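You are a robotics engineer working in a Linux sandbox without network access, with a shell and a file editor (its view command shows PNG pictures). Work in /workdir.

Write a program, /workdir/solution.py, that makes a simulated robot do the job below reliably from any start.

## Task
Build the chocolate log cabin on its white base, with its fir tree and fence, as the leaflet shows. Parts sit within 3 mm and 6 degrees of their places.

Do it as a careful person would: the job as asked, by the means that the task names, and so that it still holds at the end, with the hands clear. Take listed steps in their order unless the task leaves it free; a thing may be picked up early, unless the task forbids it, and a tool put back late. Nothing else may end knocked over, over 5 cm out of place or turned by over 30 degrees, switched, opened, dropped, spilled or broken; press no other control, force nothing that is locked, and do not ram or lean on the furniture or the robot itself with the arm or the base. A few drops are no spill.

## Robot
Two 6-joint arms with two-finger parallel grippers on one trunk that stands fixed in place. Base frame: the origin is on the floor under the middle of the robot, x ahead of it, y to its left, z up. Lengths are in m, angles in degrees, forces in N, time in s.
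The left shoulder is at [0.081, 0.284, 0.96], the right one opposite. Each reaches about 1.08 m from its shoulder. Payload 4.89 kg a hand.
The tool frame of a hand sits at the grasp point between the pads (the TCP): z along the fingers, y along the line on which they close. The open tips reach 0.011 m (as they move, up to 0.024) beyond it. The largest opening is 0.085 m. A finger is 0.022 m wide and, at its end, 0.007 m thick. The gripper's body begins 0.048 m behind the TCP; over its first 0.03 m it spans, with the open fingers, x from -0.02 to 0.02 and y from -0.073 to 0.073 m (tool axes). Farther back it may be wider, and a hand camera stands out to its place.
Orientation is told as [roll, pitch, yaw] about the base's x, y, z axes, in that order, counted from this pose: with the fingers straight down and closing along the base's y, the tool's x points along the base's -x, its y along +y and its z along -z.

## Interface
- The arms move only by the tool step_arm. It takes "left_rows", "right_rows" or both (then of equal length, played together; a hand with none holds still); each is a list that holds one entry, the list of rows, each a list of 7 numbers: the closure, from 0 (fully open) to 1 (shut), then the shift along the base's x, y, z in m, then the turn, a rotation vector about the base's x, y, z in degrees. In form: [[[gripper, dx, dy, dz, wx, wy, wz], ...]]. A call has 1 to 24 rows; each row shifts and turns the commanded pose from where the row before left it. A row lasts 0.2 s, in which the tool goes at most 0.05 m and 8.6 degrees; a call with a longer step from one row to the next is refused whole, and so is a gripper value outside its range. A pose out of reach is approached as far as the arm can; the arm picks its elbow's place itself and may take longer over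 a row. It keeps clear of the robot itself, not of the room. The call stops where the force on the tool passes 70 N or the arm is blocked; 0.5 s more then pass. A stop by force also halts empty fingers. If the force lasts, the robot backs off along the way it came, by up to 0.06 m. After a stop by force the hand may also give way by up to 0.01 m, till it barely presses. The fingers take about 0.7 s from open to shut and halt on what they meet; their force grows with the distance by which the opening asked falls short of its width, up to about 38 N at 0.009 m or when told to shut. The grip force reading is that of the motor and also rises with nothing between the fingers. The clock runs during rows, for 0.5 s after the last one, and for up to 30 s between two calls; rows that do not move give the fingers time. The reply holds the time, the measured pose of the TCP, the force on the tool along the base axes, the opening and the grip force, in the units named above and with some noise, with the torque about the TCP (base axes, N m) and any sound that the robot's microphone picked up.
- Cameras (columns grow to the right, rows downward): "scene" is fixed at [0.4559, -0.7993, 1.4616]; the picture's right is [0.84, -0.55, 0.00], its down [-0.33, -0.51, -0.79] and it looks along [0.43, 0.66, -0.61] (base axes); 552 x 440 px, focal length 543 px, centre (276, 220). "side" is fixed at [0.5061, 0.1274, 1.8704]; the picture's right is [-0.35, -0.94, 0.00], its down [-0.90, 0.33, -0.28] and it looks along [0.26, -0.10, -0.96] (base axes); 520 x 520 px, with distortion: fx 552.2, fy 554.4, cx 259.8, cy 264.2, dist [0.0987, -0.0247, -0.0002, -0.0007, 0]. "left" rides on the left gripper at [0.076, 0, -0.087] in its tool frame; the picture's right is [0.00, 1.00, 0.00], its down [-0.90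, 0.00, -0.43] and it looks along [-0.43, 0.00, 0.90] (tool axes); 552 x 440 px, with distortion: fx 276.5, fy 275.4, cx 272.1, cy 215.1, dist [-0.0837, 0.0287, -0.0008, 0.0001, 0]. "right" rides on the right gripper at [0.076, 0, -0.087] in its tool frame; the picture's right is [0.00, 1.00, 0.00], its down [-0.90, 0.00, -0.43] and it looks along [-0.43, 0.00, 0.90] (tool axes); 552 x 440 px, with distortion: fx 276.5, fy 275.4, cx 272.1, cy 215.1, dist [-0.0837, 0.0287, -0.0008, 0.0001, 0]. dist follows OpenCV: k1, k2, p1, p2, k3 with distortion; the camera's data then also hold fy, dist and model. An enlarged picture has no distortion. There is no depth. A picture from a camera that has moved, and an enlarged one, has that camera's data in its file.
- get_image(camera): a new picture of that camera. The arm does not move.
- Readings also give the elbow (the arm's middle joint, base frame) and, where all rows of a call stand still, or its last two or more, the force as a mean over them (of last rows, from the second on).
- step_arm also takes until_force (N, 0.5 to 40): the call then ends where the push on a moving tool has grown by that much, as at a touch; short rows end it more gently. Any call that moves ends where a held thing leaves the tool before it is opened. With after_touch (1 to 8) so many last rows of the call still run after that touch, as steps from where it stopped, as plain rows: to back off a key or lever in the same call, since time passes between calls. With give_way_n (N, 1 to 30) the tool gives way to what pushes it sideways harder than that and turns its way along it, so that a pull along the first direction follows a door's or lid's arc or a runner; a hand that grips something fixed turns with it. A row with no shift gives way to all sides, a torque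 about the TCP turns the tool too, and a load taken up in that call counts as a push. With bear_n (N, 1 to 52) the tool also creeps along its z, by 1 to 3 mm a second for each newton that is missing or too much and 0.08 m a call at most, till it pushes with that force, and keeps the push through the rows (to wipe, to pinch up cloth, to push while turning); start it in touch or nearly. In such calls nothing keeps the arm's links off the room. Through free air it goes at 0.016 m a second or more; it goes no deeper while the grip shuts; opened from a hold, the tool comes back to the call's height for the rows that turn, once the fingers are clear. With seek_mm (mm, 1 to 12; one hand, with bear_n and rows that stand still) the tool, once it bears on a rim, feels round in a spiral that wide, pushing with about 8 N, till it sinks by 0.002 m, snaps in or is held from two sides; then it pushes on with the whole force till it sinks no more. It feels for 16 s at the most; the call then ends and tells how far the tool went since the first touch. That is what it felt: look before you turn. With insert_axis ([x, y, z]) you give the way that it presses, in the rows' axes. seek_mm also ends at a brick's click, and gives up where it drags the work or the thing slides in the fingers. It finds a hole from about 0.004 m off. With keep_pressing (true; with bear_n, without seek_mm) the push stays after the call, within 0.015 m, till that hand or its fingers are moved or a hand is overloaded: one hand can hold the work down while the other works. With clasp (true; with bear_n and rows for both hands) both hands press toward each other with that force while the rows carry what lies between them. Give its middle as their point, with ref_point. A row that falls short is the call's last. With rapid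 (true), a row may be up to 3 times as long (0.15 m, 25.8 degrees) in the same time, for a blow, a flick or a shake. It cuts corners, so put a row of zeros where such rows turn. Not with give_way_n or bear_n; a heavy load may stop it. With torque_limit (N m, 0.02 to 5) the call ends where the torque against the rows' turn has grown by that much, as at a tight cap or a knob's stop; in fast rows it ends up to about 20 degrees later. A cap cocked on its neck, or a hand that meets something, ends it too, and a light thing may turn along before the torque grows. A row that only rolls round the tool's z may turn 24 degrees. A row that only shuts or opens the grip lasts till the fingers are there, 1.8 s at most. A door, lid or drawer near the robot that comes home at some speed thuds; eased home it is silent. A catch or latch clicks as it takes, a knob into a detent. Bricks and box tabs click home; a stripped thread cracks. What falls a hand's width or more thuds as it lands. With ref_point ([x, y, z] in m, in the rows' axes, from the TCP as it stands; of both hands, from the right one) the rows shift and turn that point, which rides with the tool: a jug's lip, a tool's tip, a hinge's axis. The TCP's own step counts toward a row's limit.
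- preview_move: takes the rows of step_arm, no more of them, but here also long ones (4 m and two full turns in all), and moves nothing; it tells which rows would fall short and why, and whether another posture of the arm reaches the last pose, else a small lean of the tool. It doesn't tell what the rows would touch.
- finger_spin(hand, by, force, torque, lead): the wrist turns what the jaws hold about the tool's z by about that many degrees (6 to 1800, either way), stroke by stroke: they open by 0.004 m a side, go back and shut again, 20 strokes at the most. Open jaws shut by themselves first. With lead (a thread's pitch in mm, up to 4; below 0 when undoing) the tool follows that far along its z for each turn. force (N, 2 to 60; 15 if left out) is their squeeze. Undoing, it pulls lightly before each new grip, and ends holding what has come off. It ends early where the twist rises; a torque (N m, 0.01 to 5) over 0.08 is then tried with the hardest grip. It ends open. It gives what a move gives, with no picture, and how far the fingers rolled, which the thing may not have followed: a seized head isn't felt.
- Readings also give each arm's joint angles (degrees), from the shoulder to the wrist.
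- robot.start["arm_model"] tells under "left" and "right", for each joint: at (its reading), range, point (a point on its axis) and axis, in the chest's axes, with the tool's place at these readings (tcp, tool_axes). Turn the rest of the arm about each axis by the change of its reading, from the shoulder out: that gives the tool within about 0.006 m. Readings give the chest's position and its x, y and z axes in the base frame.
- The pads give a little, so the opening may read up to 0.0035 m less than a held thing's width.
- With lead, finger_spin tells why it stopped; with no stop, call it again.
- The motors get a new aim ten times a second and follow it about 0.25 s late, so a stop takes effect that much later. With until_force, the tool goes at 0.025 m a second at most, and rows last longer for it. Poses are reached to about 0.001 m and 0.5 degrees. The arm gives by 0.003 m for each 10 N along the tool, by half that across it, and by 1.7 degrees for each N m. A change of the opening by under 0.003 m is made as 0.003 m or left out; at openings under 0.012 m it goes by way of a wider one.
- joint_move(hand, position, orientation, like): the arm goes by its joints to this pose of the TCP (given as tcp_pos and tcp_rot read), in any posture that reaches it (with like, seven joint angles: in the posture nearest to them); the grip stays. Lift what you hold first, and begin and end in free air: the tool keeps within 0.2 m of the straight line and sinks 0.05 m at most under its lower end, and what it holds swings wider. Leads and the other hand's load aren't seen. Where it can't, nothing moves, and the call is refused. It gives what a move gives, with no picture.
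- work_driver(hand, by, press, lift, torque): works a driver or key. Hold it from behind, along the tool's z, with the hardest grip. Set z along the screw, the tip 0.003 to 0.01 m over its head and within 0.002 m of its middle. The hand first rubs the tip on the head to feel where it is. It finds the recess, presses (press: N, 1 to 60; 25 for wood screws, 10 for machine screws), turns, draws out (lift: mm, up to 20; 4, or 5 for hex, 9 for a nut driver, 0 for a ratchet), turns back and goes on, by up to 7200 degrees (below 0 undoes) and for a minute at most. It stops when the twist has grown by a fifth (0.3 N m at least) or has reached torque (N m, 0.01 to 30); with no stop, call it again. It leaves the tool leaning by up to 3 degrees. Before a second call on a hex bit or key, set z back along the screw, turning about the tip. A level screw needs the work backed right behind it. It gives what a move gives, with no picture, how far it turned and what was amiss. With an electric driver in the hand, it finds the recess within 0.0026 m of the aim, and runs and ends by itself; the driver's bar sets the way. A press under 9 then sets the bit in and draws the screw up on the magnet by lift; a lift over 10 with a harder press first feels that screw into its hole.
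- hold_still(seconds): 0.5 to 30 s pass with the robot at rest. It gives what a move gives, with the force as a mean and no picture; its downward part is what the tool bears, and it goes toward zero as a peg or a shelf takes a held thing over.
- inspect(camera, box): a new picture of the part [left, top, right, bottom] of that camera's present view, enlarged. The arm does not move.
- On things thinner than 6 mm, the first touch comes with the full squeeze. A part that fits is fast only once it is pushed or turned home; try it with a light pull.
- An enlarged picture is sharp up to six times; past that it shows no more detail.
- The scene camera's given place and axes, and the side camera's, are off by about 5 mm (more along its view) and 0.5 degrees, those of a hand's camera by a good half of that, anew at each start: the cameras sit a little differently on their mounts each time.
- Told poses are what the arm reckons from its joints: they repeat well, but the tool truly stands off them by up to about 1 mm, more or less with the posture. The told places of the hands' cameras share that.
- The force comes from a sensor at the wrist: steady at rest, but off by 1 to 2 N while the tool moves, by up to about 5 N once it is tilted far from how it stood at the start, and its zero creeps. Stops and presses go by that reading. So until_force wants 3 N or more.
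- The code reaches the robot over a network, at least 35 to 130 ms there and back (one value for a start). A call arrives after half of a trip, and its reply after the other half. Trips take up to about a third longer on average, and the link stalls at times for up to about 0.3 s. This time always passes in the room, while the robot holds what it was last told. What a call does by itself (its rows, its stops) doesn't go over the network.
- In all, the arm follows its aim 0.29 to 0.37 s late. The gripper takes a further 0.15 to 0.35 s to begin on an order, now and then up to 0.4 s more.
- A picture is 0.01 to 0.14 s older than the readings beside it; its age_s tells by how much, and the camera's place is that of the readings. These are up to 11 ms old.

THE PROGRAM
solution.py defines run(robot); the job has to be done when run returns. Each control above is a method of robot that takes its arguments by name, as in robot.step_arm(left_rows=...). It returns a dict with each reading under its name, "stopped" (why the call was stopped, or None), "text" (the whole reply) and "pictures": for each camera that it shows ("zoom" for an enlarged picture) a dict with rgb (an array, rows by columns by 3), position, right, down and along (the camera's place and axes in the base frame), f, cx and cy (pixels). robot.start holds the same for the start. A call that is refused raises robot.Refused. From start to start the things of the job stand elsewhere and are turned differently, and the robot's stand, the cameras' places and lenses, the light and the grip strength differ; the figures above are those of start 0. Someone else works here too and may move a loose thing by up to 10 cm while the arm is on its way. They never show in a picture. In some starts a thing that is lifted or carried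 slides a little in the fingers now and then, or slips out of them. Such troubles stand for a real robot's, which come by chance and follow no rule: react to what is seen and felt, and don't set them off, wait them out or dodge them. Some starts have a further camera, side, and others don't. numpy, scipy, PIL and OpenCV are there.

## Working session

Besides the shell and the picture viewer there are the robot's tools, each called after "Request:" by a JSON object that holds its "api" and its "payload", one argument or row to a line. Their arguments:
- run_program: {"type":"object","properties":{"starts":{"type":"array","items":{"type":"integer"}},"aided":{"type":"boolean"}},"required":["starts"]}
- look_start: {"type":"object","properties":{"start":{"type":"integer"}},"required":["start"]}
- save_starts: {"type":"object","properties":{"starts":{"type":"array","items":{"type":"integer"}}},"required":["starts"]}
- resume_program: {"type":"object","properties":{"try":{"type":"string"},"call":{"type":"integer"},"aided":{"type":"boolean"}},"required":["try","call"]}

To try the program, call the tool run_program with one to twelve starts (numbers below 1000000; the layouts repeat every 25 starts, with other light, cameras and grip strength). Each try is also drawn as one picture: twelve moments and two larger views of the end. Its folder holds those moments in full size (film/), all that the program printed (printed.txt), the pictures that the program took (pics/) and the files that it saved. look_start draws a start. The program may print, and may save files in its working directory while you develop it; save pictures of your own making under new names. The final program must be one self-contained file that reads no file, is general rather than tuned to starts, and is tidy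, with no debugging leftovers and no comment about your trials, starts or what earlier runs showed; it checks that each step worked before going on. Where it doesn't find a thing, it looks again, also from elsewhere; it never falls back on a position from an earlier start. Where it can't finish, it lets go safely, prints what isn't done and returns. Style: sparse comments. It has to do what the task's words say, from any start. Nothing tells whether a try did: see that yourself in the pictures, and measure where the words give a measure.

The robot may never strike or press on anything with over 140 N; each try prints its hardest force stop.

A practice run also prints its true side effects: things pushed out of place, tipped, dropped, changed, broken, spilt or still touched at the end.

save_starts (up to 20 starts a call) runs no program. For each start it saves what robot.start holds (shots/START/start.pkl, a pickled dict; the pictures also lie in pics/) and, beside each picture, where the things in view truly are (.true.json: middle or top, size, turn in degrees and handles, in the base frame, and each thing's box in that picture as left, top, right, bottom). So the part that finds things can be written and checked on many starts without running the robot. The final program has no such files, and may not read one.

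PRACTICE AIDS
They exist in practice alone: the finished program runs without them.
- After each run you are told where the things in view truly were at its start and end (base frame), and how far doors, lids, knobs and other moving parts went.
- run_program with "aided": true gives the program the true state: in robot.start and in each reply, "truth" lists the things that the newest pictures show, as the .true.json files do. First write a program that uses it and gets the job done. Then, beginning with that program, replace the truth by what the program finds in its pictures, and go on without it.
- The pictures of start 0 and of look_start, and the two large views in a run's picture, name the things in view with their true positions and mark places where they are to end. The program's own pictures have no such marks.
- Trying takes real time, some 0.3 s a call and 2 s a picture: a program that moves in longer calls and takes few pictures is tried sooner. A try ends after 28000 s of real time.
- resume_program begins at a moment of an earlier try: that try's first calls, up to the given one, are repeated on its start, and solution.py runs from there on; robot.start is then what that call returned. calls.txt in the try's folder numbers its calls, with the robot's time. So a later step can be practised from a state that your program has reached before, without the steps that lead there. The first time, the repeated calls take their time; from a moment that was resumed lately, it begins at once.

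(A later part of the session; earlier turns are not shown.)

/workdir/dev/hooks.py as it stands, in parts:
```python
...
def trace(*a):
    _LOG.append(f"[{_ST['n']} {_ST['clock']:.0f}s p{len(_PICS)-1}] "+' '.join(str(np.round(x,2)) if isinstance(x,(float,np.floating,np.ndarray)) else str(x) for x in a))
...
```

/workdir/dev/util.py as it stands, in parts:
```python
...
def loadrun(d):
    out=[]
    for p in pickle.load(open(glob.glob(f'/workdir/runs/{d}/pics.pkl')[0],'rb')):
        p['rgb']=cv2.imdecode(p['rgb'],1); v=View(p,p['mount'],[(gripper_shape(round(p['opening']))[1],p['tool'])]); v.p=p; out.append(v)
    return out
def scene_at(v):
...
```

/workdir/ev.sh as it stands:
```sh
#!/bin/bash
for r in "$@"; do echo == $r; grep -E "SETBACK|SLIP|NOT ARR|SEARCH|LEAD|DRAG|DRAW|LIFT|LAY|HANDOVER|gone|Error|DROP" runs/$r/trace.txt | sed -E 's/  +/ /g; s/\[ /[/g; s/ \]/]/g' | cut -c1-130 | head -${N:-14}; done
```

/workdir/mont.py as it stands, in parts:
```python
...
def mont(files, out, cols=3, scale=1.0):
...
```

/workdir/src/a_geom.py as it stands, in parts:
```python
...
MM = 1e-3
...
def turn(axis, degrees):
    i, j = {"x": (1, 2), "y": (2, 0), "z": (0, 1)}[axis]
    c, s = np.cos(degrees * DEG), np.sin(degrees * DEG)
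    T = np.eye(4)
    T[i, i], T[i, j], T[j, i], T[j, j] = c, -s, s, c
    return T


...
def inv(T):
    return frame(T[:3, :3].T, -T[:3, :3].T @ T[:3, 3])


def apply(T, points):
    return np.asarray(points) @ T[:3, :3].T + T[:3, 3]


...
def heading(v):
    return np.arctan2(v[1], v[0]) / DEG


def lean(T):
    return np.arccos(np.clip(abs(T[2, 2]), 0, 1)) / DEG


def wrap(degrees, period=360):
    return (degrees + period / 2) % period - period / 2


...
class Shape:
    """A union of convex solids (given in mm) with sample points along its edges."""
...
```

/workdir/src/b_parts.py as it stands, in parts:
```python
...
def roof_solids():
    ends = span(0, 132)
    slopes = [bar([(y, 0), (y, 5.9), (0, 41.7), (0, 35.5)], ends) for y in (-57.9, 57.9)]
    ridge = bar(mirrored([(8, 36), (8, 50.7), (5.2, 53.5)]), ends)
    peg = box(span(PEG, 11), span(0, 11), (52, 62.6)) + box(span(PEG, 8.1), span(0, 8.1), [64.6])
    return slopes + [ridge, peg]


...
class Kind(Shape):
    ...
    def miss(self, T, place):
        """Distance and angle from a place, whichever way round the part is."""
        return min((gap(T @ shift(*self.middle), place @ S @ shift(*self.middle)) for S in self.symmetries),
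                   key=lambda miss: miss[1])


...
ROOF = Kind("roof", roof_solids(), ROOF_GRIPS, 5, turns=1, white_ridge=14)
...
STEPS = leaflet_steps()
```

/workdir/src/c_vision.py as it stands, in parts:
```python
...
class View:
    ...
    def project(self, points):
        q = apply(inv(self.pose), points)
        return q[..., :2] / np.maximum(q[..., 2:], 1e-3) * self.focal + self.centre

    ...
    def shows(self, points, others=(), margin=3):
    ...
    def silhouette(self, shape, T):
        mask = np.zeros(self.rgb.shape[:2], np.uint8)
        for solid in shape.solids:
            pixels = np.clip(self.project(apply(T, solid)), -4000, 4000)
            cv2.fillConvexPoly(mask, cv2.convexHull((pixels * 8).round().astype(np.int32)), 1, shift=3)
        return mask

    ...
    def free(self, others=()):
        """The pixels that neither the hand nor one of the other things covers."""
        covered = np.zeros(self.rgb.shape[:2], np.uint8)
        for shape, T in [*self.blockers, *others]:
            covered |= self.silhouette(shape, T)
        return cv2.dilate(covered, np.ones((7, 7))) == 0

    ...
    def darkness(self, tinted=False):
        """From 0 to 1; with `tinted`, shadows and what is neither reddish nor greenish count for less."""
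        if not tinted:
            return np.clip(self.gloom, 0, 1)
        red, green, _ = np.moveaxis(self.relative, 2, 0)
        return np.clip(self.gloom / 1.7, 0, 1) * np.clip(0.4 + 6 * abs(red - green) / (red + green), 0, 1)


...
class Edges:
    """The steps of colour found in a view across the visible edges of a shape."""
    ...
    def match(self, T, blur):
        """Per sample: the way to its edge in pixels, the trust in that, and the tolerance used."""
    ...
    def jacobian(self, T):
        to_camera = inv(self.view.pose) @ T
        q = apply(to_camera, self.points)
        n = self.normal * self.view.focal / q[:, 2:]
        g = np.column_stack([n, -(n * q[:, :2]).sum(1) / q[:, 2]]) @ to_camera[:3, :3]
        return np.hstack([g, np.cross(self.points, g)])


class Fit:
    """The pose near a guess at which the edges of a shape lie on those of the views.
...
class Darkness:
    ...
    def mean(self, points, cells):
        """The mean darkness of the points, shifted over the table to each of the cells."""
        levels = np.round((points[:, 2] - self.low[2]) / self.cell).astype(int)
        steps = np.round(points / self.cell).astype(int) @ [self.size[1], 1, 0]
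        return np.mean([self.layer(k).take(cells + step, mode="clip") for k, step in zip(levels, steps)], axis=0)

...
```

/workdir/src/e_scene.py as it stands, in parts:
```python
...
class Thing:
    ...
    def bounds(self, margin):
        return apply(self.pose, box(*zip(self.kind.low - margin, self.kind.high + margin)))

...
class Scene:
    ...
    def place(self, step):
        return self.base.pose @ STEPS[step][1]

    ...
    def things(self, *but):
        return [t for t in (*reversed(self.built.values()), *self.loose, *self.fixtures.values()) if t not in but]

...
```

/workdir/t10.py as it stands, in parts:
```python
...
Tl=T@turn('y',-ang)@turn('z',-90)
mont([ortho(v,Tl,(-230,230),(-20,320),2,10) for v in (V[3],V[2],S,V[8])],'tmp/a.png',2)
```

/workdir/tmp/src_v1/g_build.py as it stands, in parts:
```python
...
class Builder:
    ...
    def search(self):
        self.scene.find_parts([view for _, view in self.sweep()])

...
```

Request:
{"api": "run_program", "payload": {
  "starts": [17,22,24,0,1,2,6,10],
  "aided": true
}}

```text
start 17: the program ran to its end; ended at 1250 s after 731 calls; force stops 0; side effects: none; picture: runs/018_start17/film.png
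truly, at the start (base frame, m): showpiece base middle [0.788, -0.176, 0.76], turned -22.0 degrees; long chocolate log middle [0.739, -0.006, 0.749], turned 171.0 degrees; long chocolate log middle [0.642, 0.195, 0.749], turned 85.0 degrees; short chocolate log middle [0.743, 0.124, 0.749], turned 118.0 degrees; short chocolate log middle [0.713, 0.277, 0.749], turned -119.0 degrees; long chocolate log middle [0.827, 0.131, 0.749], turned -84.0 degrees; long chocolate log middle [0.921, -0.007, 0.749], turned 176.0 degrees; short chocolate log middle [0.8, 0.264, 0.749], turned -87.0 degrees; short chocolate log middle [0.945, 0.299, 0.749], turned -105.0 degrees; long chocolate log middle [0.889, 0.144, 0.749], turned -107.0 degrees; long chocolate log middle [1.017, 0.169, 0.749], turned -127.0 degrees; chocolate gable middle [1.035, 0.291, 0.763], turned 33.0 degrees; chocolate gable middle [0.759, 0.407, 0.763], turned 83.0 degrees; chocolate roof middle [0.786, -0.434, 0.772], turned -101.0 degrees; chocolate chimney middle [0.814, -0.644, 0.753], turned -27.0 degrees; chocolate door piece middle [0.933, -0.386, 0.773], turned -91.0 degrees
truly, at the end (base frame, m): showpiece base middle [0.788, -0.176, 0.76], turned -22.0 degrees; long chocolate log middle [0.752, -0.178, 0.779], turned 158.0 degrees; long chocolate log middle [0.776, -0.119, 0.779], turned -22.0 degrees; short chocolate log middle [0.722, -0.132, 0.788], turned 68.0 degrees; short chocolate log middle [0.806, -0.166, 0.788], turned -112.0 degrees; long chocolate log middle [0.775, -0.119, 0.815], turned -22.0 degrees; long chocolate log middle [0.775, -0.119, 0.797], turned 159.0 degrees; short chocolate log middle [0.722, -0.133, 0.806], turned -111.0 degrees; short chocolate log middle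 [0.806, -0.165, 0.806], turned 69.0 degrees; long chocolate log middle [0.753, -0.179, 0.797], turned -21.0 degrees; long chocolate log middle [0.752, -0.179, 0.815], turned 158.0 degrees; chocolate gable middle [0.806, -0.167, 0.838], turned -112.0 degrees; chocolate gable middle [0.722, -0.133, 0.838], turned 68.0 degrees; chocolate roof middle [0.763, -0.15, 0.857], turned -22.0 degrees; chocolate chimney middle [0.796, -0.163, 0.891], turned -112.0 degrees; chocolate door piece middle [0.747, -0.193, 0.786], turned -22.0 degrees

start 22: the program ran to its end; ended at 858 s after 538 calls; force stops 0; side effects: none; picture: runs/018_start22/film.png
truly, at the start (base frame, m): showpiece base middle [0.772, -0.111, 0.76], turned -180.0 degrees; long chocolate log middle [0.645, 0.086, 0.749], turned -105.0 degrees; long chocolate log middle [0.778, 0.079, 0.749], turned -91.0 degrees; short chocolate log middle [0.673, 0.242, 0.749], turned -92.0 degrees; short chocolate log middle [0.629, 0.301, 0.749], turned 89.0 degrees; long chocolate log middle [0.92, 0.116, 0.749], turned 92.0 degrees; long chocolate log middle [0.834, 0.067, 0.749], turned -80.0 degrees; short chocolate log middle [0.798, 0.345, 0.749], turned -63.0 degrees; short chocolate log middle [0.749, 0.225, 0.749], turned -75.0 degrees; long chocolate log middle [1.036, 0.133, 0.749], turned -95.0 degrees; long chocolate log middle [0.947, -0.047, 0.749], turned 82.0 degrees; chocolate gable middle [0.873, 0.235, 0.763], turned -82.0 degrees; chocolate gable middle [0.979, 0.336, 0.763], turned -176.0 degrees; chocolate roof middle [0.728, -0.396, 0.772], turned 87.0 degrees; chocolate chimney middle [0.764, -0.236, 0.753], turned -144.0 degrees; chocolate door piece middle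 [0.857, -0.31, 0.773], turned -82.0 degrees
truly, at the end (base frame, m): showpiece base middle [0.772, -0.111, 0.76], turned -180.0 degrees; long chocolate log middle [0.804, -0.095, 0.779], turned -180.0 degrees; long chocolate log middle [0.805, -0.159, 0.779], turned -180.0 degrees; short chocolate log middle [0.849, -0.127, 0.788], turned -90.0 degrees; short chocolate log middle [0.759, -0.127, 0.788], turned 90.0 degrees; long chocolate log middle [0.804, -0.159, 0.797], turned -180.0 degrees; long chocolate log middle [0.803, -0.094, 0.797], turned 0.0 degrees; short chocolate log middle [0.758, -0.126, 0.806], turned -89.0 degrees; short chocolate log middle [0.849, -0.126, 0.806], turned -90.0 degrees; long chocolate log middle [0.804, -0.158, 0.815], turned 0.0 degrees; long chocolate log middle [0.803, -0.094, 0.815], turned 1.0 degrees; chocolate gable middle [0.759, -0.127, 0.838], turned 91.0 degrees; chocolate gable middle [0.849, -0.126, 0.838], turned 91.0 degrees; chocolate roof middle [0.804, -0.126, 0.857], turned -179.0 degrees; chocolate chimney middle [0.768, -0.127, 0.891], turned 1.0 degrees; chocolate door piece middle [0.804, -0.079, 0.786], turned -178.0 degrees

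start 24: the program ran to its end; ended at 677 s after 457 calls; force stops 0; side effects: none; picture: runs/018_start24/film.png
truly, at the start (base frame, m): showpiece base middle [0.753, 0.004, 0.76], turned -84.0 degrees; long chocolate log middle [0.641, 0.233, 0.749], turned -96.0 degrees; long chocolate log middle [0.693, 0.257, 0.749], turned -101.0 degrees; short chocolate log middle [0.921, 0.439, 0.749], turned 171.0 degrees; short chocolate log middle [0.728, 0.396, 0.749], turned -102.0 degrees; long chocolate log middle [0.762, 0.252, 0.749], turned -79.0 degrees; long chocolate log middle [0.981, 0.123, 0.749], turned 106.0 degrees; short chocolate log middle [0.775, 0.397, 0.749], turned -89.0 degrees; short chocolate log middle [0.832, 0.342, 0.749], turned -115.0 degrees; long chocolate log middle [0.803, 0.546, 0.749], turned 10.0 degrees; long chocolate log middle [0.904, 0.002, 0.749], turned 96.0 degrees; chocolate gable middle [0.893, 0.305, 0.763], turned -96.0 degrees; chocolate gable middle [1.043, 0.4, 0.763], turned -164.0 degrees; chocolate roof middle [0.722, -0.28, 0.772], turned 82.0 degrees; chocolate chimney middle [0.987, -0.169, 0.753], turned 6.0 degrees; chocolate door piece middle [0.835, -0.263, 0.773], turned -88.0 degrees
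truly, at the end (base frame, m): showpiece base middle [0.753, 0.004, 0.76], turned -84.0 degrees; long chocolate log middle [0.734, 0.034, 0.797], turned 96.0 degrees; long chocolate log middle [0.797, 0.04, 0.797], turned -84.0 degrees; short chocolate log middle [0.771, -0.007, 0.806], turned -174.0 degrees; short chocolate log middle [0.76, 0.082, 0.806], turned -174.0 degrees; long chocolate log middle [0.733, 0.034, 0.779], turned -84.0 degrees; long chocolate log middle [0.797, 0.041, 0.815], turned 96.0 degrees; short chocolate log middle [0.761, 0.082, 0.788], turned -174.0 degrees; short chocolate log middle [0.771, -0.007, 0.788], turned -174.0 degrees; long chocolate log middle [0.798, 0.041, 0.779], turned -84.0 degrees; long chocolate log middle [0.734, 0.034, 0.815], turned 96.0 degrees; chocolate gable middle [0.761, 0.082, 0.838], turned -174.0 degrees; chocolate gable middle [0.77, -0.007, 0.838], turned -174.0 degrees; chocolate roof middle [0.766, 0.038, 0.857], turned 96.0 degrees; chocolate chimney middle [0.77, 0.002, 0.891], turned 6.0 degrees; chocolate door piece middle [0.719, 0.032, 0.786], turned -84.0 degrees

start 0: the program ran to its end; ended at 1021 s after 614 calls; force stops 0; side effects: none; picture: runs/018_start0/film.png
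truly, at the start (base frame, m): showpiece base middle [0.848, -0.127, 0.76], turned 179.0 degrees; long chocolate log middle [0.672, -0.101, 0.749], turned 98.0 degrees; long chocolate log middle [0.727, 0.105, 0.749], turned 90.0 degrees; short chocolate log middle [0.673, 0.346, 0.749], turned 125.0 degrees; short chocolate log middle [0.751, 0.242, 0.749], turned 169.0 degrees; long chocolate log middle [0.774, 0.098, 0.749], turned -96.0 degrees; long chocolate log middle [0.839, 0.154, 0.749], turned -83.0 degrees; short chocolate log middle [0.911, 0.231, 0.749], turned 100.0 degrees; short chocolate log middle [0.78, 0.333, 0.749], turned -18.0 degrees; long chocolate log middle [0.656, 0.178, 0.749], turned 77.0 degrees; long chocolate log middle [0.95, 0.089, 0.749], turned -104.0 degrees; chocolate gable middle [0.889, 0.369, 0.763], turned 110.0 degrees; chocolate gable middle [0.98, 0.279, 0.763], turned -81.0 degrees; chocolate roof middle [0.756, -0.36, 0.772], turned 16.0 degrees; chocolate chimney middle [1.031, -0.458, 0.753], turned -112.0 degrees; chocolate door piece middle [0.873, -0.318, 0.773], turned -91.0 degrees
truly, at the end (base frame, m): showpiece base middle [0.848, -0.127, 0.76], turned 179.0 degrees; long chocolate log middle [0.881, -0.112, 0.797], turned -1.0 degrees; long chocolate log middle [0.879, -0.176, 0.779], turned -1.0 degrees; short chocolate log middle [0.926, -0.145, 0.806], turned -91.0 degrees; short chocolate log middle [0.925, -0.144, 0.788], turned -91.0 degrees; long chocolate log middle [0.879, -0.176, 0.797], turned 179.0 degrees; long chocolate log middle [0.881, -0.111, 0.815], turned -1.0 degrees; short chocolate log middle [0.835, -0.143, 0.788], turned 89.0 degrees; short chocolate log middle [0.835,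 -0.143, 0.806], turned -91.0 degrees; long chocolate log middle [0.88, -0.112, 0.779], turned -1.0 degrees; long chocolate log middle [0.88, -0.175, 0.815], turned 179.0 degrees; chocolate gable middle [0.926, -0.144, 0.838], turned -91.0 degrees; chocolate gable middle [0.836, -0.142, 0.838], turned -91.0 degrees; chocolate roof middle [0.881, -0.143, 0.857], turned 179.0 degrees; chocolate chimney middle [0.844, -0.142, 0.891], turned -2.0 degrees; chocolate door piece middle [0.881, -0.096, 0.786], turned 179.0 degrees

start 1: the program ran to its end; ended at 861 s after 549 calls; force stops 0; side effects: none; picture: runs/018_start1/film.png
truly, at the start (base frame, m): showpiece base middle [0.852, -0.076, 0.76], turned -8.0 degrees; long chocolate log middle [0.646, 0.053, 0.749], turned 99.0 degrees; long chocolate log middle [0.698, 0.204, 0.749], turned -96.0 degrees; short chocolate log middle [0.64, 0.311, 0.749], turned -72.0 degrees; short chocolate log middle [0.698, 0.351, 0.749], turned -92.0 degrees; long chocolate log middle [0.754, 0.138, 0.749], turned -100.0 degrees; long chocolate log middle [0.903, 0.41, 0.749], turned -84.0 degrees; short chocolate log middle [0.768, 0.319, 0.749], turned -83.0 degrees; short chocolate log middle [0.82, 0.317, 0.749], turned -80.0 degrees; long chocolate log middle [0.86, 0.148, 0.749], turned 107.0 degrees; long chocolate log middle [0.934, 0.145, 0.749], turned 97.0 degrees; chocolate gable middle [0.977, 0.445, 0.763], turned 107.0 degrees; chocolate gable middle [1.013, 0.318, 0.763], turned -55.0 degrees; chocolate roof middle [0.707, -0.306, 0.772], turned -171.0 degrees; chocolate chimney middle [0.902, -0.457, 0.753], turned -173.0 degrees; chocolate door piece middle [0.851, -0.241,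 0.773], turned -83.0 degrees
truly, at the end (base frame, m): showpiece base middle [0.852, -0.076, 0.76], turned -8.0 degrees; long chocolate log middle [0.818, -0.087, 0.779], turned -9.0 degrees; long chocolate log middle [0.819, -0.087, 0.797], turned 171.0 degrees; short chocolate log middle [0.779, -0.05, 0.788], turned 81.0 degrees; short chocolate log middle [0.779, -0.048, 0.806], turned -99.0 degrees; long chocolate log middle [0.828, -0.024, 0.779], turned -8.0 degrees; long chocolate log middle [0.828, -0.024, 0.797], turned -8.0 degrees; short chocolate log middle [0.867, -0.063, 0.788], turned -99.0 degrees; short chocolate log middle [0.867, -0.062, 0.806], turned -99.0 degrees; long chocolate log middle [0.818, -0.087, 0.815], turned 171.0 degrees; long chocolate log middle [0.827, -0.024, 0.815], turned 171.0 degrees; chocolate gable middle [0.779, -0.049, 0.838], turned 81.0 degrees; chocolate gable middle [0.868, -0.062, 0.838], turned -99.0 degrees; chocolate roof middle [0.823, -0.056, 0.857], turned -8.0 degrees; chocolate chimney middle [0.858, -0.061, 0.891], turned -99.0 degrees; chocolate door piece middle [0.815, -0.103, 0.786], turned -9.0 degrees

start 2: the program ran to its end; ended at 912 s after 576 calls; force stops 0; side effects: none; picture: runs/018_start2/film.png
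truly, at the start (base frame, m): showpiece base middle [0.817, -0.024, 0.76], turned -86.0 degrees; long chocolate log middle [0.651, 0.234, 0.749], turned -104.0 degrees; long chocolate log middle [0.75, 0.195, 0.749], turned -82.0 degrees; short chocolate log middle [0.838, 0.413, 0.749], turned -135.0 degrees; short chocolate log middle [0.651, 0.385, 0.749], turned -85.0 degrees; long chocolate log middle [0.8, 0.217, 0.749], turned -85.0 degrees; long chocolate log middle [0.869, 0.209, 0.749], turned 91.0 degrees; short chocolate log middle [0.697, 0.488, 0.749], turned 174.0 degrees; short chocolate log middle [1.085, 0.36, 0.749], turned 49.0 degrees; long chocolate log middle [0.947, -0.034, 0.749], turned 85.0 degrees; long chocolate log middle [0.967, 0.183, 0.749], turned -106.0 degrees; chocolate gable middle [0.966, 0.519, 0.763], turned -40.0 degrees; chocolate gable middle [0.906, 0.4, 0.763], turned -90.0 degrees; chocolate roof middle [0.725, -0.319, 0.772], turned 66.0 degrees; chocolate chimney middle [0.655, -0.46, 0.753], turned -10.0 degrees; chocolate door piece middle [0.853, -0.26, 0.773], turned -77.0 degrees
truly, at the end (base frame, m): showpiece base middle [0.817, -0.024, 0.76], turned -86.0 degrees; long chocolate log middle [0.799, 0.007, 0.779], turned -86.0 degrees; long chocolate log middle [0.799, 0.006, 0.797], turned 94.0 degrees; short chocolate log middle [0.834, -0.036, 0.788], turned -175.0 degrees; short chocolate log middle [0.827, 0.054, 0.806], turned -176.0 degrees; long chocolate log middle [0.862, 0.011, 0.779], turned -85.0 degrees; long chocolate log middle [0.862, 0.011, 0.797], turned 95.0 degrees; short chocolate log middle [0.827, 0.054, 0.788], turned -176.0 degrees; short chocolate log middle [0.834, -0.036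, 0.806], turned 5.0 degrees; long chocolate log middle [0.799, 0.007, 0.815], turned 95.0 degrees; long chocolate log middle [0.862, 0.012, 0.815], turned 95.0 degrees; chocolate gable middle [0.834, -0.036, 0.838], turned 5.0 degrees; chocolate gable middle [0.826, 0.054, 0.838], turned -175.0 degrees; chocolate roof middle [0.83, 0.009, 0.857], turned -85.0 degrees; chocolate chimney middle [0.833, -0.027, 0.891], turned -86.0 degrees; chocolate door piece middle [0.784, 0.006, 0.786], turned -85.0 degrees

start 6: the program ran to its end; ended at 935 s after 562 calls; force stops 0; side effects: none; picture: runs/018_start6/film.png
truly, at the start (base frame, m): showpiece base middle [0.825, -0.074, 0.76], turned -88.0 degrees; long chocolate log middle [0.645, 0.159, 0.749], turned 73.0 degrees; long chocolate log middle [0.662, -0.129, 0.749], turned -105.0 degrees; short chocolate log middle [0.767, 0.339, 0.749], turned 87.0 degrees; short chocolate log middle [0.694, 0.296, 0.749], turned -89.0 degrees; long chocolate log middle [0.974, 0.106, 0.749], turned -111.0 degrees; long chocolate log middle [0.856, 0.187, 0.749], turned 151.0 degrees; short chocolate log middle [0.916, 0.261, 0.749], turned 179.0 degrees; short chocolate log middle [0.85, 0.374, 0.749], turned -120.0 degrees; long chocolate log middle [0.764, 0.089, 0.749], turned -1.0 degrees; long chocolate log middle [1.069, 0.229, 0.749], turned -2.0 degrees; chocolate gable middle [0.951, 0.422, 0.763], turned 25.0 degrees; chocolate gable middle [0.741, 0.183, 0.763], turned 79.0 degrees; chocolate roof middle [0.736, -0.367, 0.772], turned 125.0 degrees; chocolate chimney middle [0.868, -0.534, 0.753], turned -7.0 degrees; chocolate door piece middle [0.903, -0.266, 0.773], turned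 -102.0 degrees
truly, at the end (base frame, m): showpiece base middle [0.825, -0.074, 0.76], turned -88.0 degrees; long chocolate log middle [0.808, -0.043, 0.779], turned 92.0 degrees; long chocolate log middle [0.872, -0.04, 0.779], turned 92.0 degrees; short chocolate log middle [0.838, 0.003, 0.788], turned 2.0 degrees; short chocolate log middle [0.839, 0.003, 0.806], turned 2.0 degrees; long chocolate log middle [0.873, -0.041, 0.815], turned -88.0 degrees; long chocolate log middle [0.872, -0.04, 0.797], turned 92.0 degrees; short chocolate log middle [0.842, -0.086, 0.806], turned -178.0 degrees; short chocolate log middle [0.841, -0.087, 0.788], turned -178.0 degrees; long chocolate log middle [0.808, -0.042, 0.797], turned 92.0 degrees; long chocolate log middle [0.809, -0.043, 0.815], turned -88.0 degrees; chocolate gable middle [0.842, -0.087, 0.838], turned -178.0 degrees; chocolate gable middle [0.839, 0.003, 0.838], turned 2.0 degrees; chocolate roof middle [0.84, -0.042, 0.857], turned -88.0 degrees; chocolate chimney middle [0.842, -0.078, 0.891], turned -88.0 degrees; chocolate door piece middle [0.793, -0.042, 0.786], turned -87.0 degrees

start 10: the program ran to its end; ended at 872 s after 536 calls; force stops 0; side effects: none; picture: runs/018_start10/film.png
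truly, at the start (base frame, m): showpiece base middle [0.795, -0.06, 0.76], turned -87.0 degrees; long chocolate log middle [0.693, 0.159, 0.749], turned -108.0 degrees; long chocolate log middle [0.705, 0.256, 0.749], turned 2.0 degrees; short chocolate log middle [0.663, 0.376, 0.749], turned 97.0 degrees; short chocolate log middle [0.946, 0.376, 0.749], turned 163.0 degrees; long chocolate log middle [0.759, 0.16, 0.749], turned -84.0 degrees; long chocolate log middle [0.881, 0.162, 0.749], turned -83.0 degrees; short chocolate log middle [0.807, 0.316, 0.749], turned -83.0 degrees; short chocolate log middle [0.839, 0.48, 0.749], turned 31.0 degrees; long chocolate log middle [0.95, -0.121, 0.749], turned -79.0 degrees; long chocolate log middle [0.972, 0.08, 0.749], turned -59.0 degrees; chocolate gable middle [1.046, 0.333, 0.763], turned 92.0 degrees; chocolate gable middle [0.97, 0.225, 0.763], turned -172.0 degrees; chocolate roof middle [0.722, -0.3, 0.772], turned 96.0 degrees; chocolate chimney middle [0.728, -0.436, 0.753], turned 132.0 degrees; chocolate door piece middle [0.857, -0.306, 0.773], turned -78.0 degrees
truly, at the end (base frame, m): showpiece base middle [0.795, -0.06, 0.76], turned -87.0 degrees; long chocolate log middle [0.778, -0.029, 0.779], turned -88.0 degrees; long chocolate log middle [0.842, -0.026, 0.779], turned -88.0 degrees; short chocolate log middle [0.812, -0.072, 0.788], turned -177.0 degrees; short chocolate log middle [0.811, -0.073, 0.806], turned -176.0 degrees; long chocolate log middle [0.778, -0.029, 0.797], turned -87.0 degrees; long chocolate log middle [0.842, -0.025, 0.797], turned -88.0 degrees; short chocolate log middle [0.807, 0.017, 0.806], turned -177.0 degrees; short chocolate log middle [0.808, 0.017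, 0.788], turned 3.0 degrees; long chocolate log middle [0.842, -0.026, 0.815], turned 92.0 degrees; long chocolate log middle [0.777, -0.029, 0.815], turned -88.0 degrees; chocolate gable middle [0.811, -0.073, 0.838], turned -178.0 degrees; chocolate gable middle [0.808, 0.018, 0.838], turned -178.0 degrees; chocolate roof middle [0.809, -0.028, 0.857], turned -88.0 degrees; chocolate chimney middle [0.811, -0.064, 0.891], turned 92.0 degrees; chocolate door piece middle [0.762, -0.029, 0.786], turned -86.0 degrees
```

```bash
cd /workdir && ./ev.sh 018_start{17,22,24,0,1,2,6,10} | grep -v SETBACK; cat > chk.py <<'EOF'
from dev.util import *
import dev.util
dev.util.trace=lambda *a:None
ims=[]
for r in sys.argv[1:]:
    V=loadrun(r)[-5:]; S=scene_at(V[-1]); out=[]
    for s in (12,13,14,15,16,17):
        if s not in S.built: out.append(f'{s}: MISSING'); continue
        p=S.built[s]; f=Fit(V,p.kind,p.pose,(2,2,2,3,3,3),3*MM,S.things(p)); d,a=p.kind.miss(f.pose,p.pose)
        out.append(f'{p.kind.name[:5]} {d/MM:.1f}mm {a:.1f}d ({f.score:.2f})')
    print(r,' | '.join(out))
    pts=np.vstack([Thing(STEPS[s][0],S.place(s)).bounds(.01) for s in (13,14,15,16,17)])
    v=max(V,key=lambda v:sum(v.shows(apply(S.place(s),STEPS[s][0].dark_points),[Thing(ROOF,S.place(13))]).mean() for s in (15,16,17))+lean(v.pose)/60)
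    q=v.project(pts); c=(q.min(0)+q.max(0))/2; h=np.ptp(q,axis=0).max()/2
    im=cv2.warpAffine(bgr(v),np.array([[160/h,0,160-c[0]*160/h],[0,160/h,160-c[1]*160/h]]),(320,320),flags=cv2.INTER_CUBIC); cv2.putText(im,r,(4,16),0,.5,(0,255,255),1); ims.append(im)
mont(ims,'tmp/a.png',min(5,len(ims)),1)
EOF
OMP_NUM_THREADS=1 python chk.py 018_start{17,22,24,0,1,2,6,10} 017_start{12,13,14,15,16,19,21}
```

```text
== 018_start17
[163 286s p53] SLIPPED [815.49 27.78 833.35] 0.0 28.5
[175 307s p58] gone long log 0.44 [888.05 145.33 751.66]
[334 589s p101] HANDOVER [-0.54 0.11 0.06 -0.26 -0.28 0.06] 0.2 [0.4 0.7 5.]
[357 624s p104] SLIPPED [775.11 -119.38 851.71] 0.0 26.4
[369 646s p109] SEARCH ['long log']
[419 744s p126] HANDOVER [0.07 -0.34 0.46 0.08 0.29 -0.24] -0.2 [0.7 0. 4.7]
[589 1012s p171] DRAGGED [-41.98 1.28 0.] [0.7 2. -0.1]
[656 1126s p190] SLIPPED [891.03 -481.66 790.54] 0.0 29.4
== 018_start22
[314 496s p92] SLIPPED [916.64 15.64 881.31] 0.0 18.2
== 018_start24
== 018_start0
[282 466s p85] SLIPPED [839.12 151.82 852.74] 0.0 30.2
== 018_start1
== 018_start2
[140 237s p47] SLIPPED [657.36 378.54 833.71] 0.0 17.4
[499 785s p144] SLIPPED [927.96 -351.9 908.44] 0.0 15.5
== 018_start6
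[264 428s p83] SLIPPED [973.25 106.01 772.68] 0.0 30.0
[339 563s p105] SLIPPED [947.05 250.79 926.53] 0.0 30.2
[373 632s p117] HANDOVER [-0.01 0.76 -0.02 -0.53 0.06 -0.] 0.35 [0.6 1. 2.9]
== 018_start10
[82 158s p34] gone long log 0.01 [758.51 160.02 748.89]
018_start17 door 1.2mm 0.4d (0.48) | roof 1.2mm 0.5d (0.54) | chimn 1.9mm 0.5d (0.56) | lower 0.7mm 0.6d (0.41) | upper 1.2mm 0.3d (0.42) | fence 0.4mm 0.5d (0.45)
018_start22 door 0.3mm 1.1d (0.71) | roof 1.2mm 0.2d (0.47) | chimn 1.8mm 0.5d (0.48) | lower 1.3mm 0.4d (0.36) | upper 1.6mm 0.5d (0.50) | fence 1.0mm 0.8d (0.43)
018_start24 door 0.5mm 0.6d (0.45) | roof 0.4mm 0.5d (0.53) | chimn 0.7mm 0.5d (0.55) | lower 0.9mm 0.4d (0.40) | upper 0.4mm 0.2d (0.46) | fence 0.9mm 0.4d (0.49)
018_start0 door 0.9mm 0.7d (0.44) | roof 1.1mm 0.3d (0.48) | chimn 0.9mm 1.7d (0.48) | lower 1.4mm 0.7d (0.42) | upper 1.2mm 0.4d (0.43) | fence 1.1mm 0.5d (0.43)
018_start1 door 0.3mm 2.1d (0.36) | roof 0.8mm 0.3d (0.37) | chimn 1.1mm 2.0d (0.46) | lower 2.3mm 2.4d (0.33) | upper 1.5mm 1.7d (0.39) | fence 4.6mm 1.6d (0.41)
018_start2 door 0.8mm 0.6d (0.52) | roof 1.0mm 0.5d (0.52) | chimn 0.6mm 0.5d (0.55) | lower 0.7mm 0.3d (0.51) | upper 1.0mm 0.5d (0.45) | fence 0.7mm 0.5d (0.51)
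018_start6 door 1.4mm 1.5d (0.50) | roof 0.8mm 0.2d (0.54) | chimn 0.6mm 0.6d (0.52) | lower 0.4mm 0.5d (0.43) | upper 1.0mm 0.8d (0.44) | fence 1.3mm 2.0d (0.46)
018_start10 door 0.5mm 1.3d (0.53) | roof 1.3mm 0.2d (0.59) | chimn 1.2mm 0.7d (0.55) | lower 0.9mm 0.4d (0.47) | upper 1.1mm 0.2d (0.51) | fence 1.1mm 0.4d (0.54)
017_start12 door 0.4mm 1.1d (0.48) | roof 0.8mm 0.2d (0.56) | chimn 0.7mm 0.5d (0.59) | lower 0.8mm 0.8d (0.48) | upper 0.9mm 0.4d (0.49) | fence 0.8mm 1.1d (0.52)
017_start13 door 0.0mm 0.0d (0.00) | roof 0.5mm 0.1d (0.59) | chimn 0.3mm 0.4d (0.58) | lower 0.8mm 0.8d (0.47) | upper 1.1mm 1.2d (0.52) | fence 0.6mm 1.0d (0.50)
017_start14 door 0.8mm 1.0d (0.48) | roof 0.6mm 0.1d (0.60) | chimn 0.8mm 0.3d (0.55) | lower 0.5mm 0.5d (0.48) | upper 0.7mm 0.3d (0.47) | fence 0.8mm 0.7d (0.51)
017_start15 door 0.9mm 1.2d (0.48) | roof 0.6mm 0.2d (0.49) | chimn 0.1mm 0.4d (0.48) | lower 0.8mm 0.4d (0.38) | upper 0.6mm 0.4d (0.45) | fence 1.2mm 0.8d (0.46)
017_start16 door 0.9mm 0.7d (0.54) | roof 0.5mm 0.2d (0.59) | chimn 1.0mm 0.3d (0.61) | lower 0.7mm 0.8d (0.50) | upper 1.2mm 0.1d (0.57) | fence 0.7mm 0.8d (0.55)
017_start19 door 0.6mm 1.7d (0.62) | roof 0.5mm 0.3d (0.56) | chimn 0.7mm 0.8d (0.58) | lower 0.2mm 0.5d (0.50) | upper 0.6mm 0.6d (0.51) | fence 0.7mm 0.5d (0.52)
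017_start21 door 0.6mm 0.5d (0.48) | roof 0.5mm 0.6d (0.58) | chimn 0.9mm 0.6d (0.63) | lower 0.5mm 0.2d (0.46) | upper 0.9mm 0.2d (0.53) | fence 0.7mm 0.7d (0.52)
```

View /workdir/tmp/a.png

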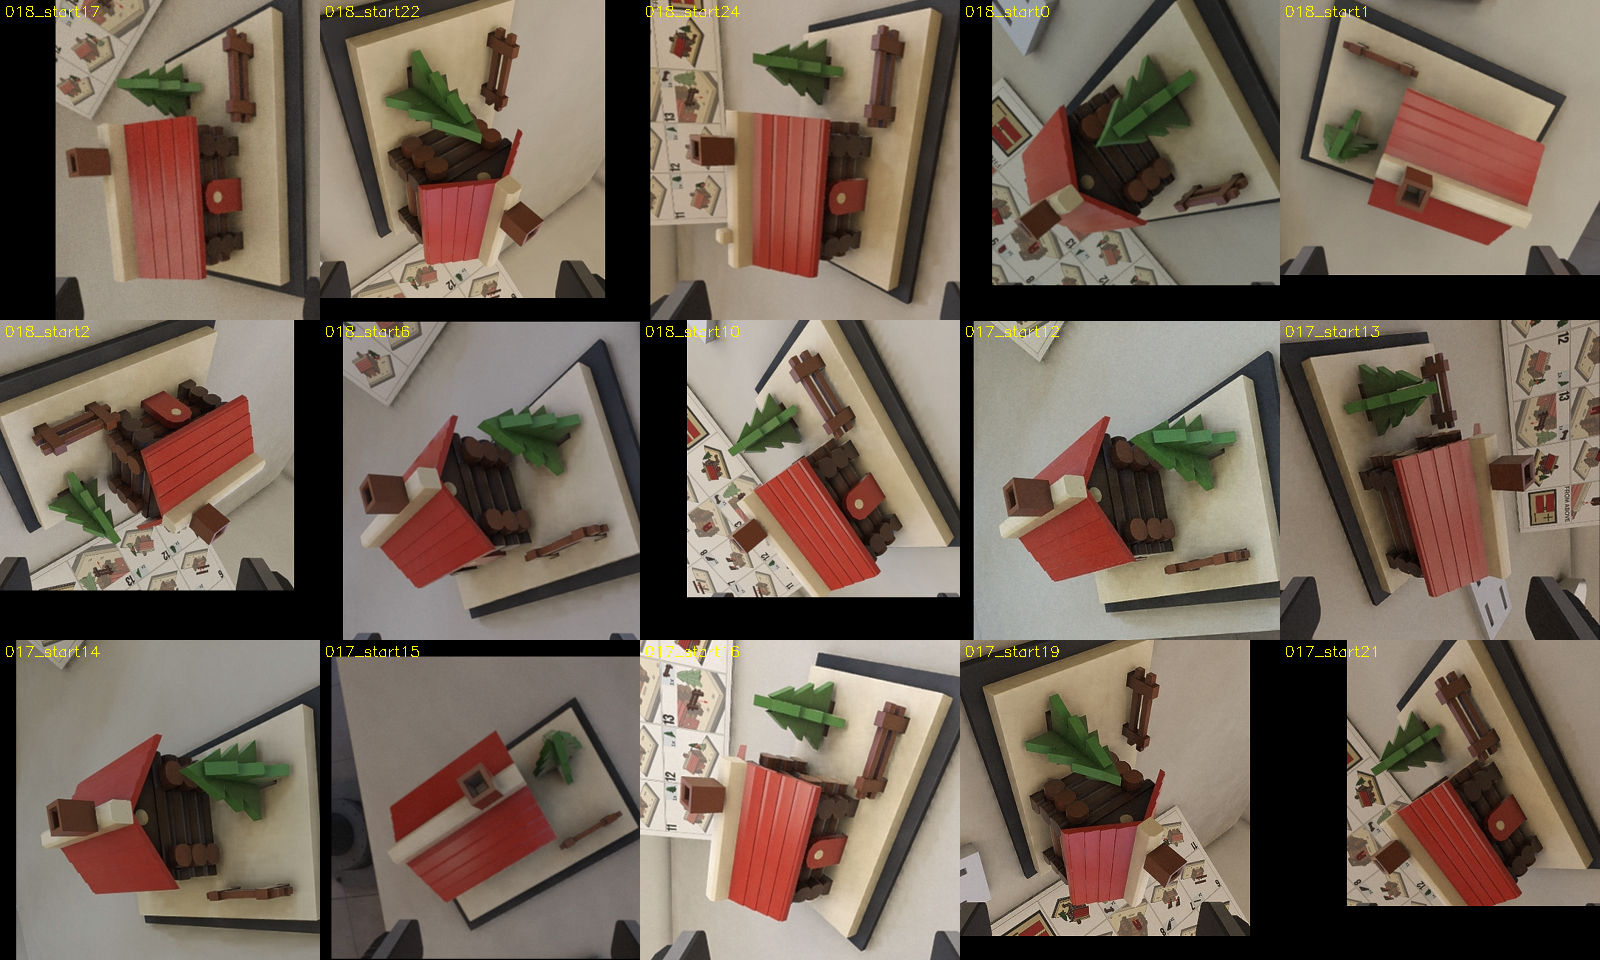

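```bash
cd /workdir && grep -H "study roof" runs/018*/trace.txt | cut -c1-90; cat > t43.py <<'EOF'
from dev.util import *
import re
S_=roof_solids(); SL,RI,PG=Shape(S_[:2]),Shape(S_[2:3]),Shape(S_[3:])
ims=[]
for r in sys.argv[1:]:
    V=loadrun(r); l=[l for l in open(f'runs/{r}/trace.txt') if 'study roof' in l][0]; i=int(re.search(r' p(\d+)\]',l)[1])
    T=[t for t in scene_at(V[i+1]).loose if t.kind is ROOF][0].pose; out=[]
    for v in V[i-2:i+1]:
        T1=Fit([v],ROOF,T,(1.5,1.5,1,.3,.3,.5),2.4*MM).pose
        e=apply(inv(T1),v.eye); o=[f'{np.degrees(np.arctan2(abs(e[1]),e[2]-.055)):.0f}d']
        for P in (T1,T1@turn('z',180)):
            m=(v.silhouette(PG,P)&v.silhouette(SL,P)>0)&(cv2.dilate(v.silhouette(RI,P),np.ones((3,3)))==0)&v.free()
            o.append(f'{m.sum()}:{v.darkness()[m].mean() if m.any() else -1:.2f}')
        out.append(' '.join(o))
        if r in sys.argv[1:3]: ims.append(bgr(v))
    print(r,' | '.join(out))
mont(ims,'tmp/a.png',3,1)
EOF
OMP_NUM_THREADS=1 python t43.py 018_start{24,22,17,0,1,2,6,10} 017_start{12,13,14,15,16,19,21}
```

```text
runs/018_start0/trace.txt:[463 780s p132]   study roof [58.   56.34] [ 756.5  -360.36  772
runs/018_start1/trace.txt:[383 589s p117]   study roof [65.56 63.47] [ 707.06 -306.96  772
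runs/018_start10/trace.txt:[415 678s p124]   study roof [64.13 62.27] [ 721.7  -300.8   77
runs/018_start17/trace.txt:[528 915s p154]   study roof [64.36 62.79] [ 785.48 -433.42  77
runs/018_start2/trace.txt:[421 666s p124]   study roof [67.32 68.82] [ 724.23 -319.29  772
runs/018_start22/trace.txt:[408 649s p121]   study roof [65.19 63.31] [ 727.63 -396.39  77
runs/018_start24/trace.txt:[341 504s p108]   study roof [68.65 69.33] [ 722.13 -280.31  77
runs/018_start6/trace.txt:[437 732s p133]   study roof [63.05 61.1 ] [ 736.67 -366.76  772
018_start24 48d 0:-1.00 0:-1.00 | 14d 0:-1.00 0:-1.00 | 6d 0:-1.00 0:-1.00
018_start22 43d 126:0.15 0:-1.00 | 14d 17:0.72 17:1.00 | 7d 0:-1.00 0:-1.00
018_start17 18d 30:0.14 7:0.84 | 14d 16:0.67 13:1.00 | 45d 0:-1.00 62:0.45
018_start0 39d 158:0.12 160:1.00 | 3d 0:-1.00 0:-1.00 | 35d 0:-1.00 166:1.00
018_start1 37d 151:0.09 87:0.97 | 0d 0:-1.00 0:-1.00 | 40d 186:0.12 0:-1.00
018_start2 50d 0:-1.00 0:-1.00 | 12d 0:-1.00 0:-1.00 | 0d 0:-1.00 0:-1.00
018_start6 16d 28:0.50 0:-1.00 | 12d 0:-1.00 0:-1.00 | 37d 150:0.06 265:1.00
018_start10 27d 119:0.18 28:0.91 | 14d 21:0.43 21:1.00 | 39d 0:-1.00 227:1.00
017_start12 33d 157:0.23 0:-1.00 | 3d 0:-1.00 0:-1.00 | 39d 170:0.09 175:0.99
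017_start13 34d 70:0.32 141:1.00 | 1d 0:-1.00 0:-1.00 | 43d 0:-1.00 120:0.94
017_start14 37d 0:-1.00 217:1.00 | 15d 20:0.58 21:1.00 | 28d 127:0.12 33:0.91
017_start15 43d 0:-1.00 146:0.81 | 14d 18:0.57 21:1.00 | 21d 64:0.24 15:0.97
017_start16 28d 108:0.14 29:0.89 | 14d 20:0.36 23:1.00 | 38d 0:-1.00 227:1.00
017_start19 42d 0:-1.00 134:0.86 | 1d 0:-1.00 0:-1.00 | 35d 80:0.25 142:1.00
017_start21 43d 130:0.17 0:-1.00 | 14d 13:0.72 17:1.00 | 21d 17:0.22 59:1.00
```

View /workdir/tmp/a.png

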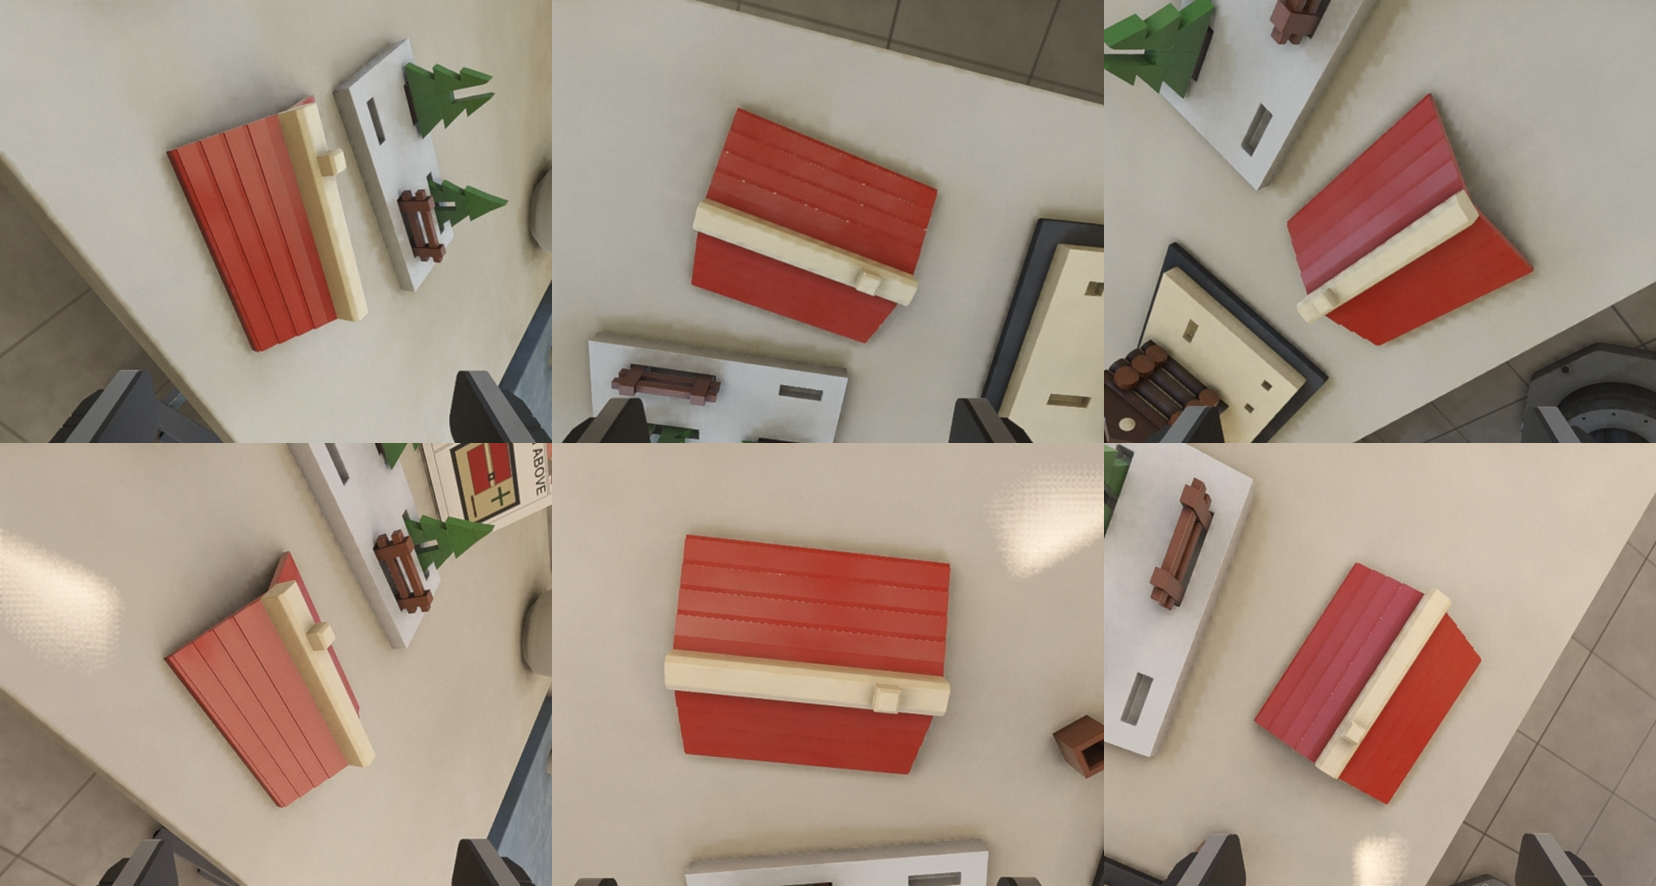

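```bash
cd /workdir && cat > t43.py <<'EOF'
from dev.util import *
import re
PG=Shape(roof_solids()[3:],step=1)
def peg_match(v,T):
    e=Edges(v,PG,T,2*MM,[(Shape(roof_solids()[:3],step=50),T)])
    if not e.count: return 0
    w=(e.jacobian(T)[:,0]/e.scale)**2
    return e.match(T,.5*MM)[1]@w/(w.sum()+.3)
for r in sys.argv[1:]:
    try: V=loadrun(r); l=[l for l in open(f'runs/{r}/trace.txt') if 'study roof' in l][0]
    except Exception: continue
    i=int(re.search(r' p(\d+)\]',l)[1])
    try: T=[t for t in scene_at(V[i+1]).loose if t.kind is ROOF][0].pose
    except Exception: continue
    out=[]; tr=[x for v in V[i-2:i+1] for x in v.p['truth'] or [] if 'roof' in x['name']]
    for v in V[i-2:i+1]:
        T1=Fit([v],ROOF,T,(1.5,1.5,1,.3,.3,.5),2.4*MM).pose
        out.append(' '.join(f'{peg_match(v,P):.2f}' for P in (T1,T1@turn('z',180))))
    print(r,' | '.join(out),[round(wrap(heading(T[:,0])-x[k])) for x in tr[:1] for k in x if 'turn' in k or 'yaw' in k],flush=True)
EOF
OMP_NUM_THREADS=1 python t43.py $(ls runs | grep -E "^01[1-578]")
```

```text
012_start18 0.57 0.07 | 0.40 0.03 | 0.40 0.10 [0]
012_start8 0.58 0.07 | 0.41 0.08 | 0.48 0.09 [0]
013_start0 0.53 0.03 | 0.34 0.03 | 0.40 0.05 [0]
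013_start1 0.36 0.05 | 0.39 0.01 | 0.54 0.05 [0]
013_start2 0.42 0.02 | 0.40 0.06 | 0.28 0.05 [0]
013_start20 0.47 0.03 | 0.38 0.01 | 0.32 0.03 [0]
013_start23 0.40 0.10 | 0.41 0.09 | 0.45 0.06 [0]
013_start4 0.60 0.06 | 0.44 0.08 | 0.43 0.03 [0]
013_start9 0.50 0.02 | 0.40 0.11 | 0.43 0.04 [0]
014_start1 0.37 0.03 | 0.40 0.01 | 0.54 0.04 [0]
015_start10 0.45 0.06 | 0.41 0.07 | 0.57 0.09 [0]
015_start11 0.49 0.07 | 0.46 0.08 | 0.52 0.05 [0]
015_start3 0.33 0.07 | 0.42 0.11 | 0.52 0.04 [0]
017_start12 0.56 0.09 | 0.52 0.06 | 0.52 0.14 [0]
017_start13 0.52 0.07 | 0.54 0.05 | 0.57 0.06 [0]
017_start14 0.64 0.07 | 0.43 0.06 | 0.50 0.10 [-1]
017_start15 0.37 0.05 | 0.36 0.09 | 0.46 0.08 [0]
017_start16 0.58 0.13 | 0.45 0.10 | 0.43 0.06 [0]
017_start17 0.45 0.06 | 0.42 0.09 | 0.56 0.08 [0]
017_start19 0.59 0.14 | 0.49 0.06 | 0.60 0.06 [0]
017_start21 0.58 0.05 | 0.41 0.09 | 0.44 0.07 [1]
018_start0 0.51 0.03 | 0.35 0.02 | 0.37 0.04 [0]
018_start1 0.38 0.03 | 0.40 0.02 | 0.53 0.04 [0]
018_start10 0.59 0.07 | 0.45 0.07 | 0.46 0.05 [0]
018_start17 0.45 0.06 | 0.40 0.09 | 0.54 0.13 [0]
018_start2 0.42 0.04 | 0.39 0.05 | 0.28 0.02 [0]
018_start22 0.59 0.03 | 0.44 0.07 | 0.36 0.04 [0]
018_start24 0.04 0.52 | 0.04 0.38 | 0.03 0.37 [179]
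018_start6 0.63 0.05 | 0.38 0.10 | 0.47 0.04 [0]
```

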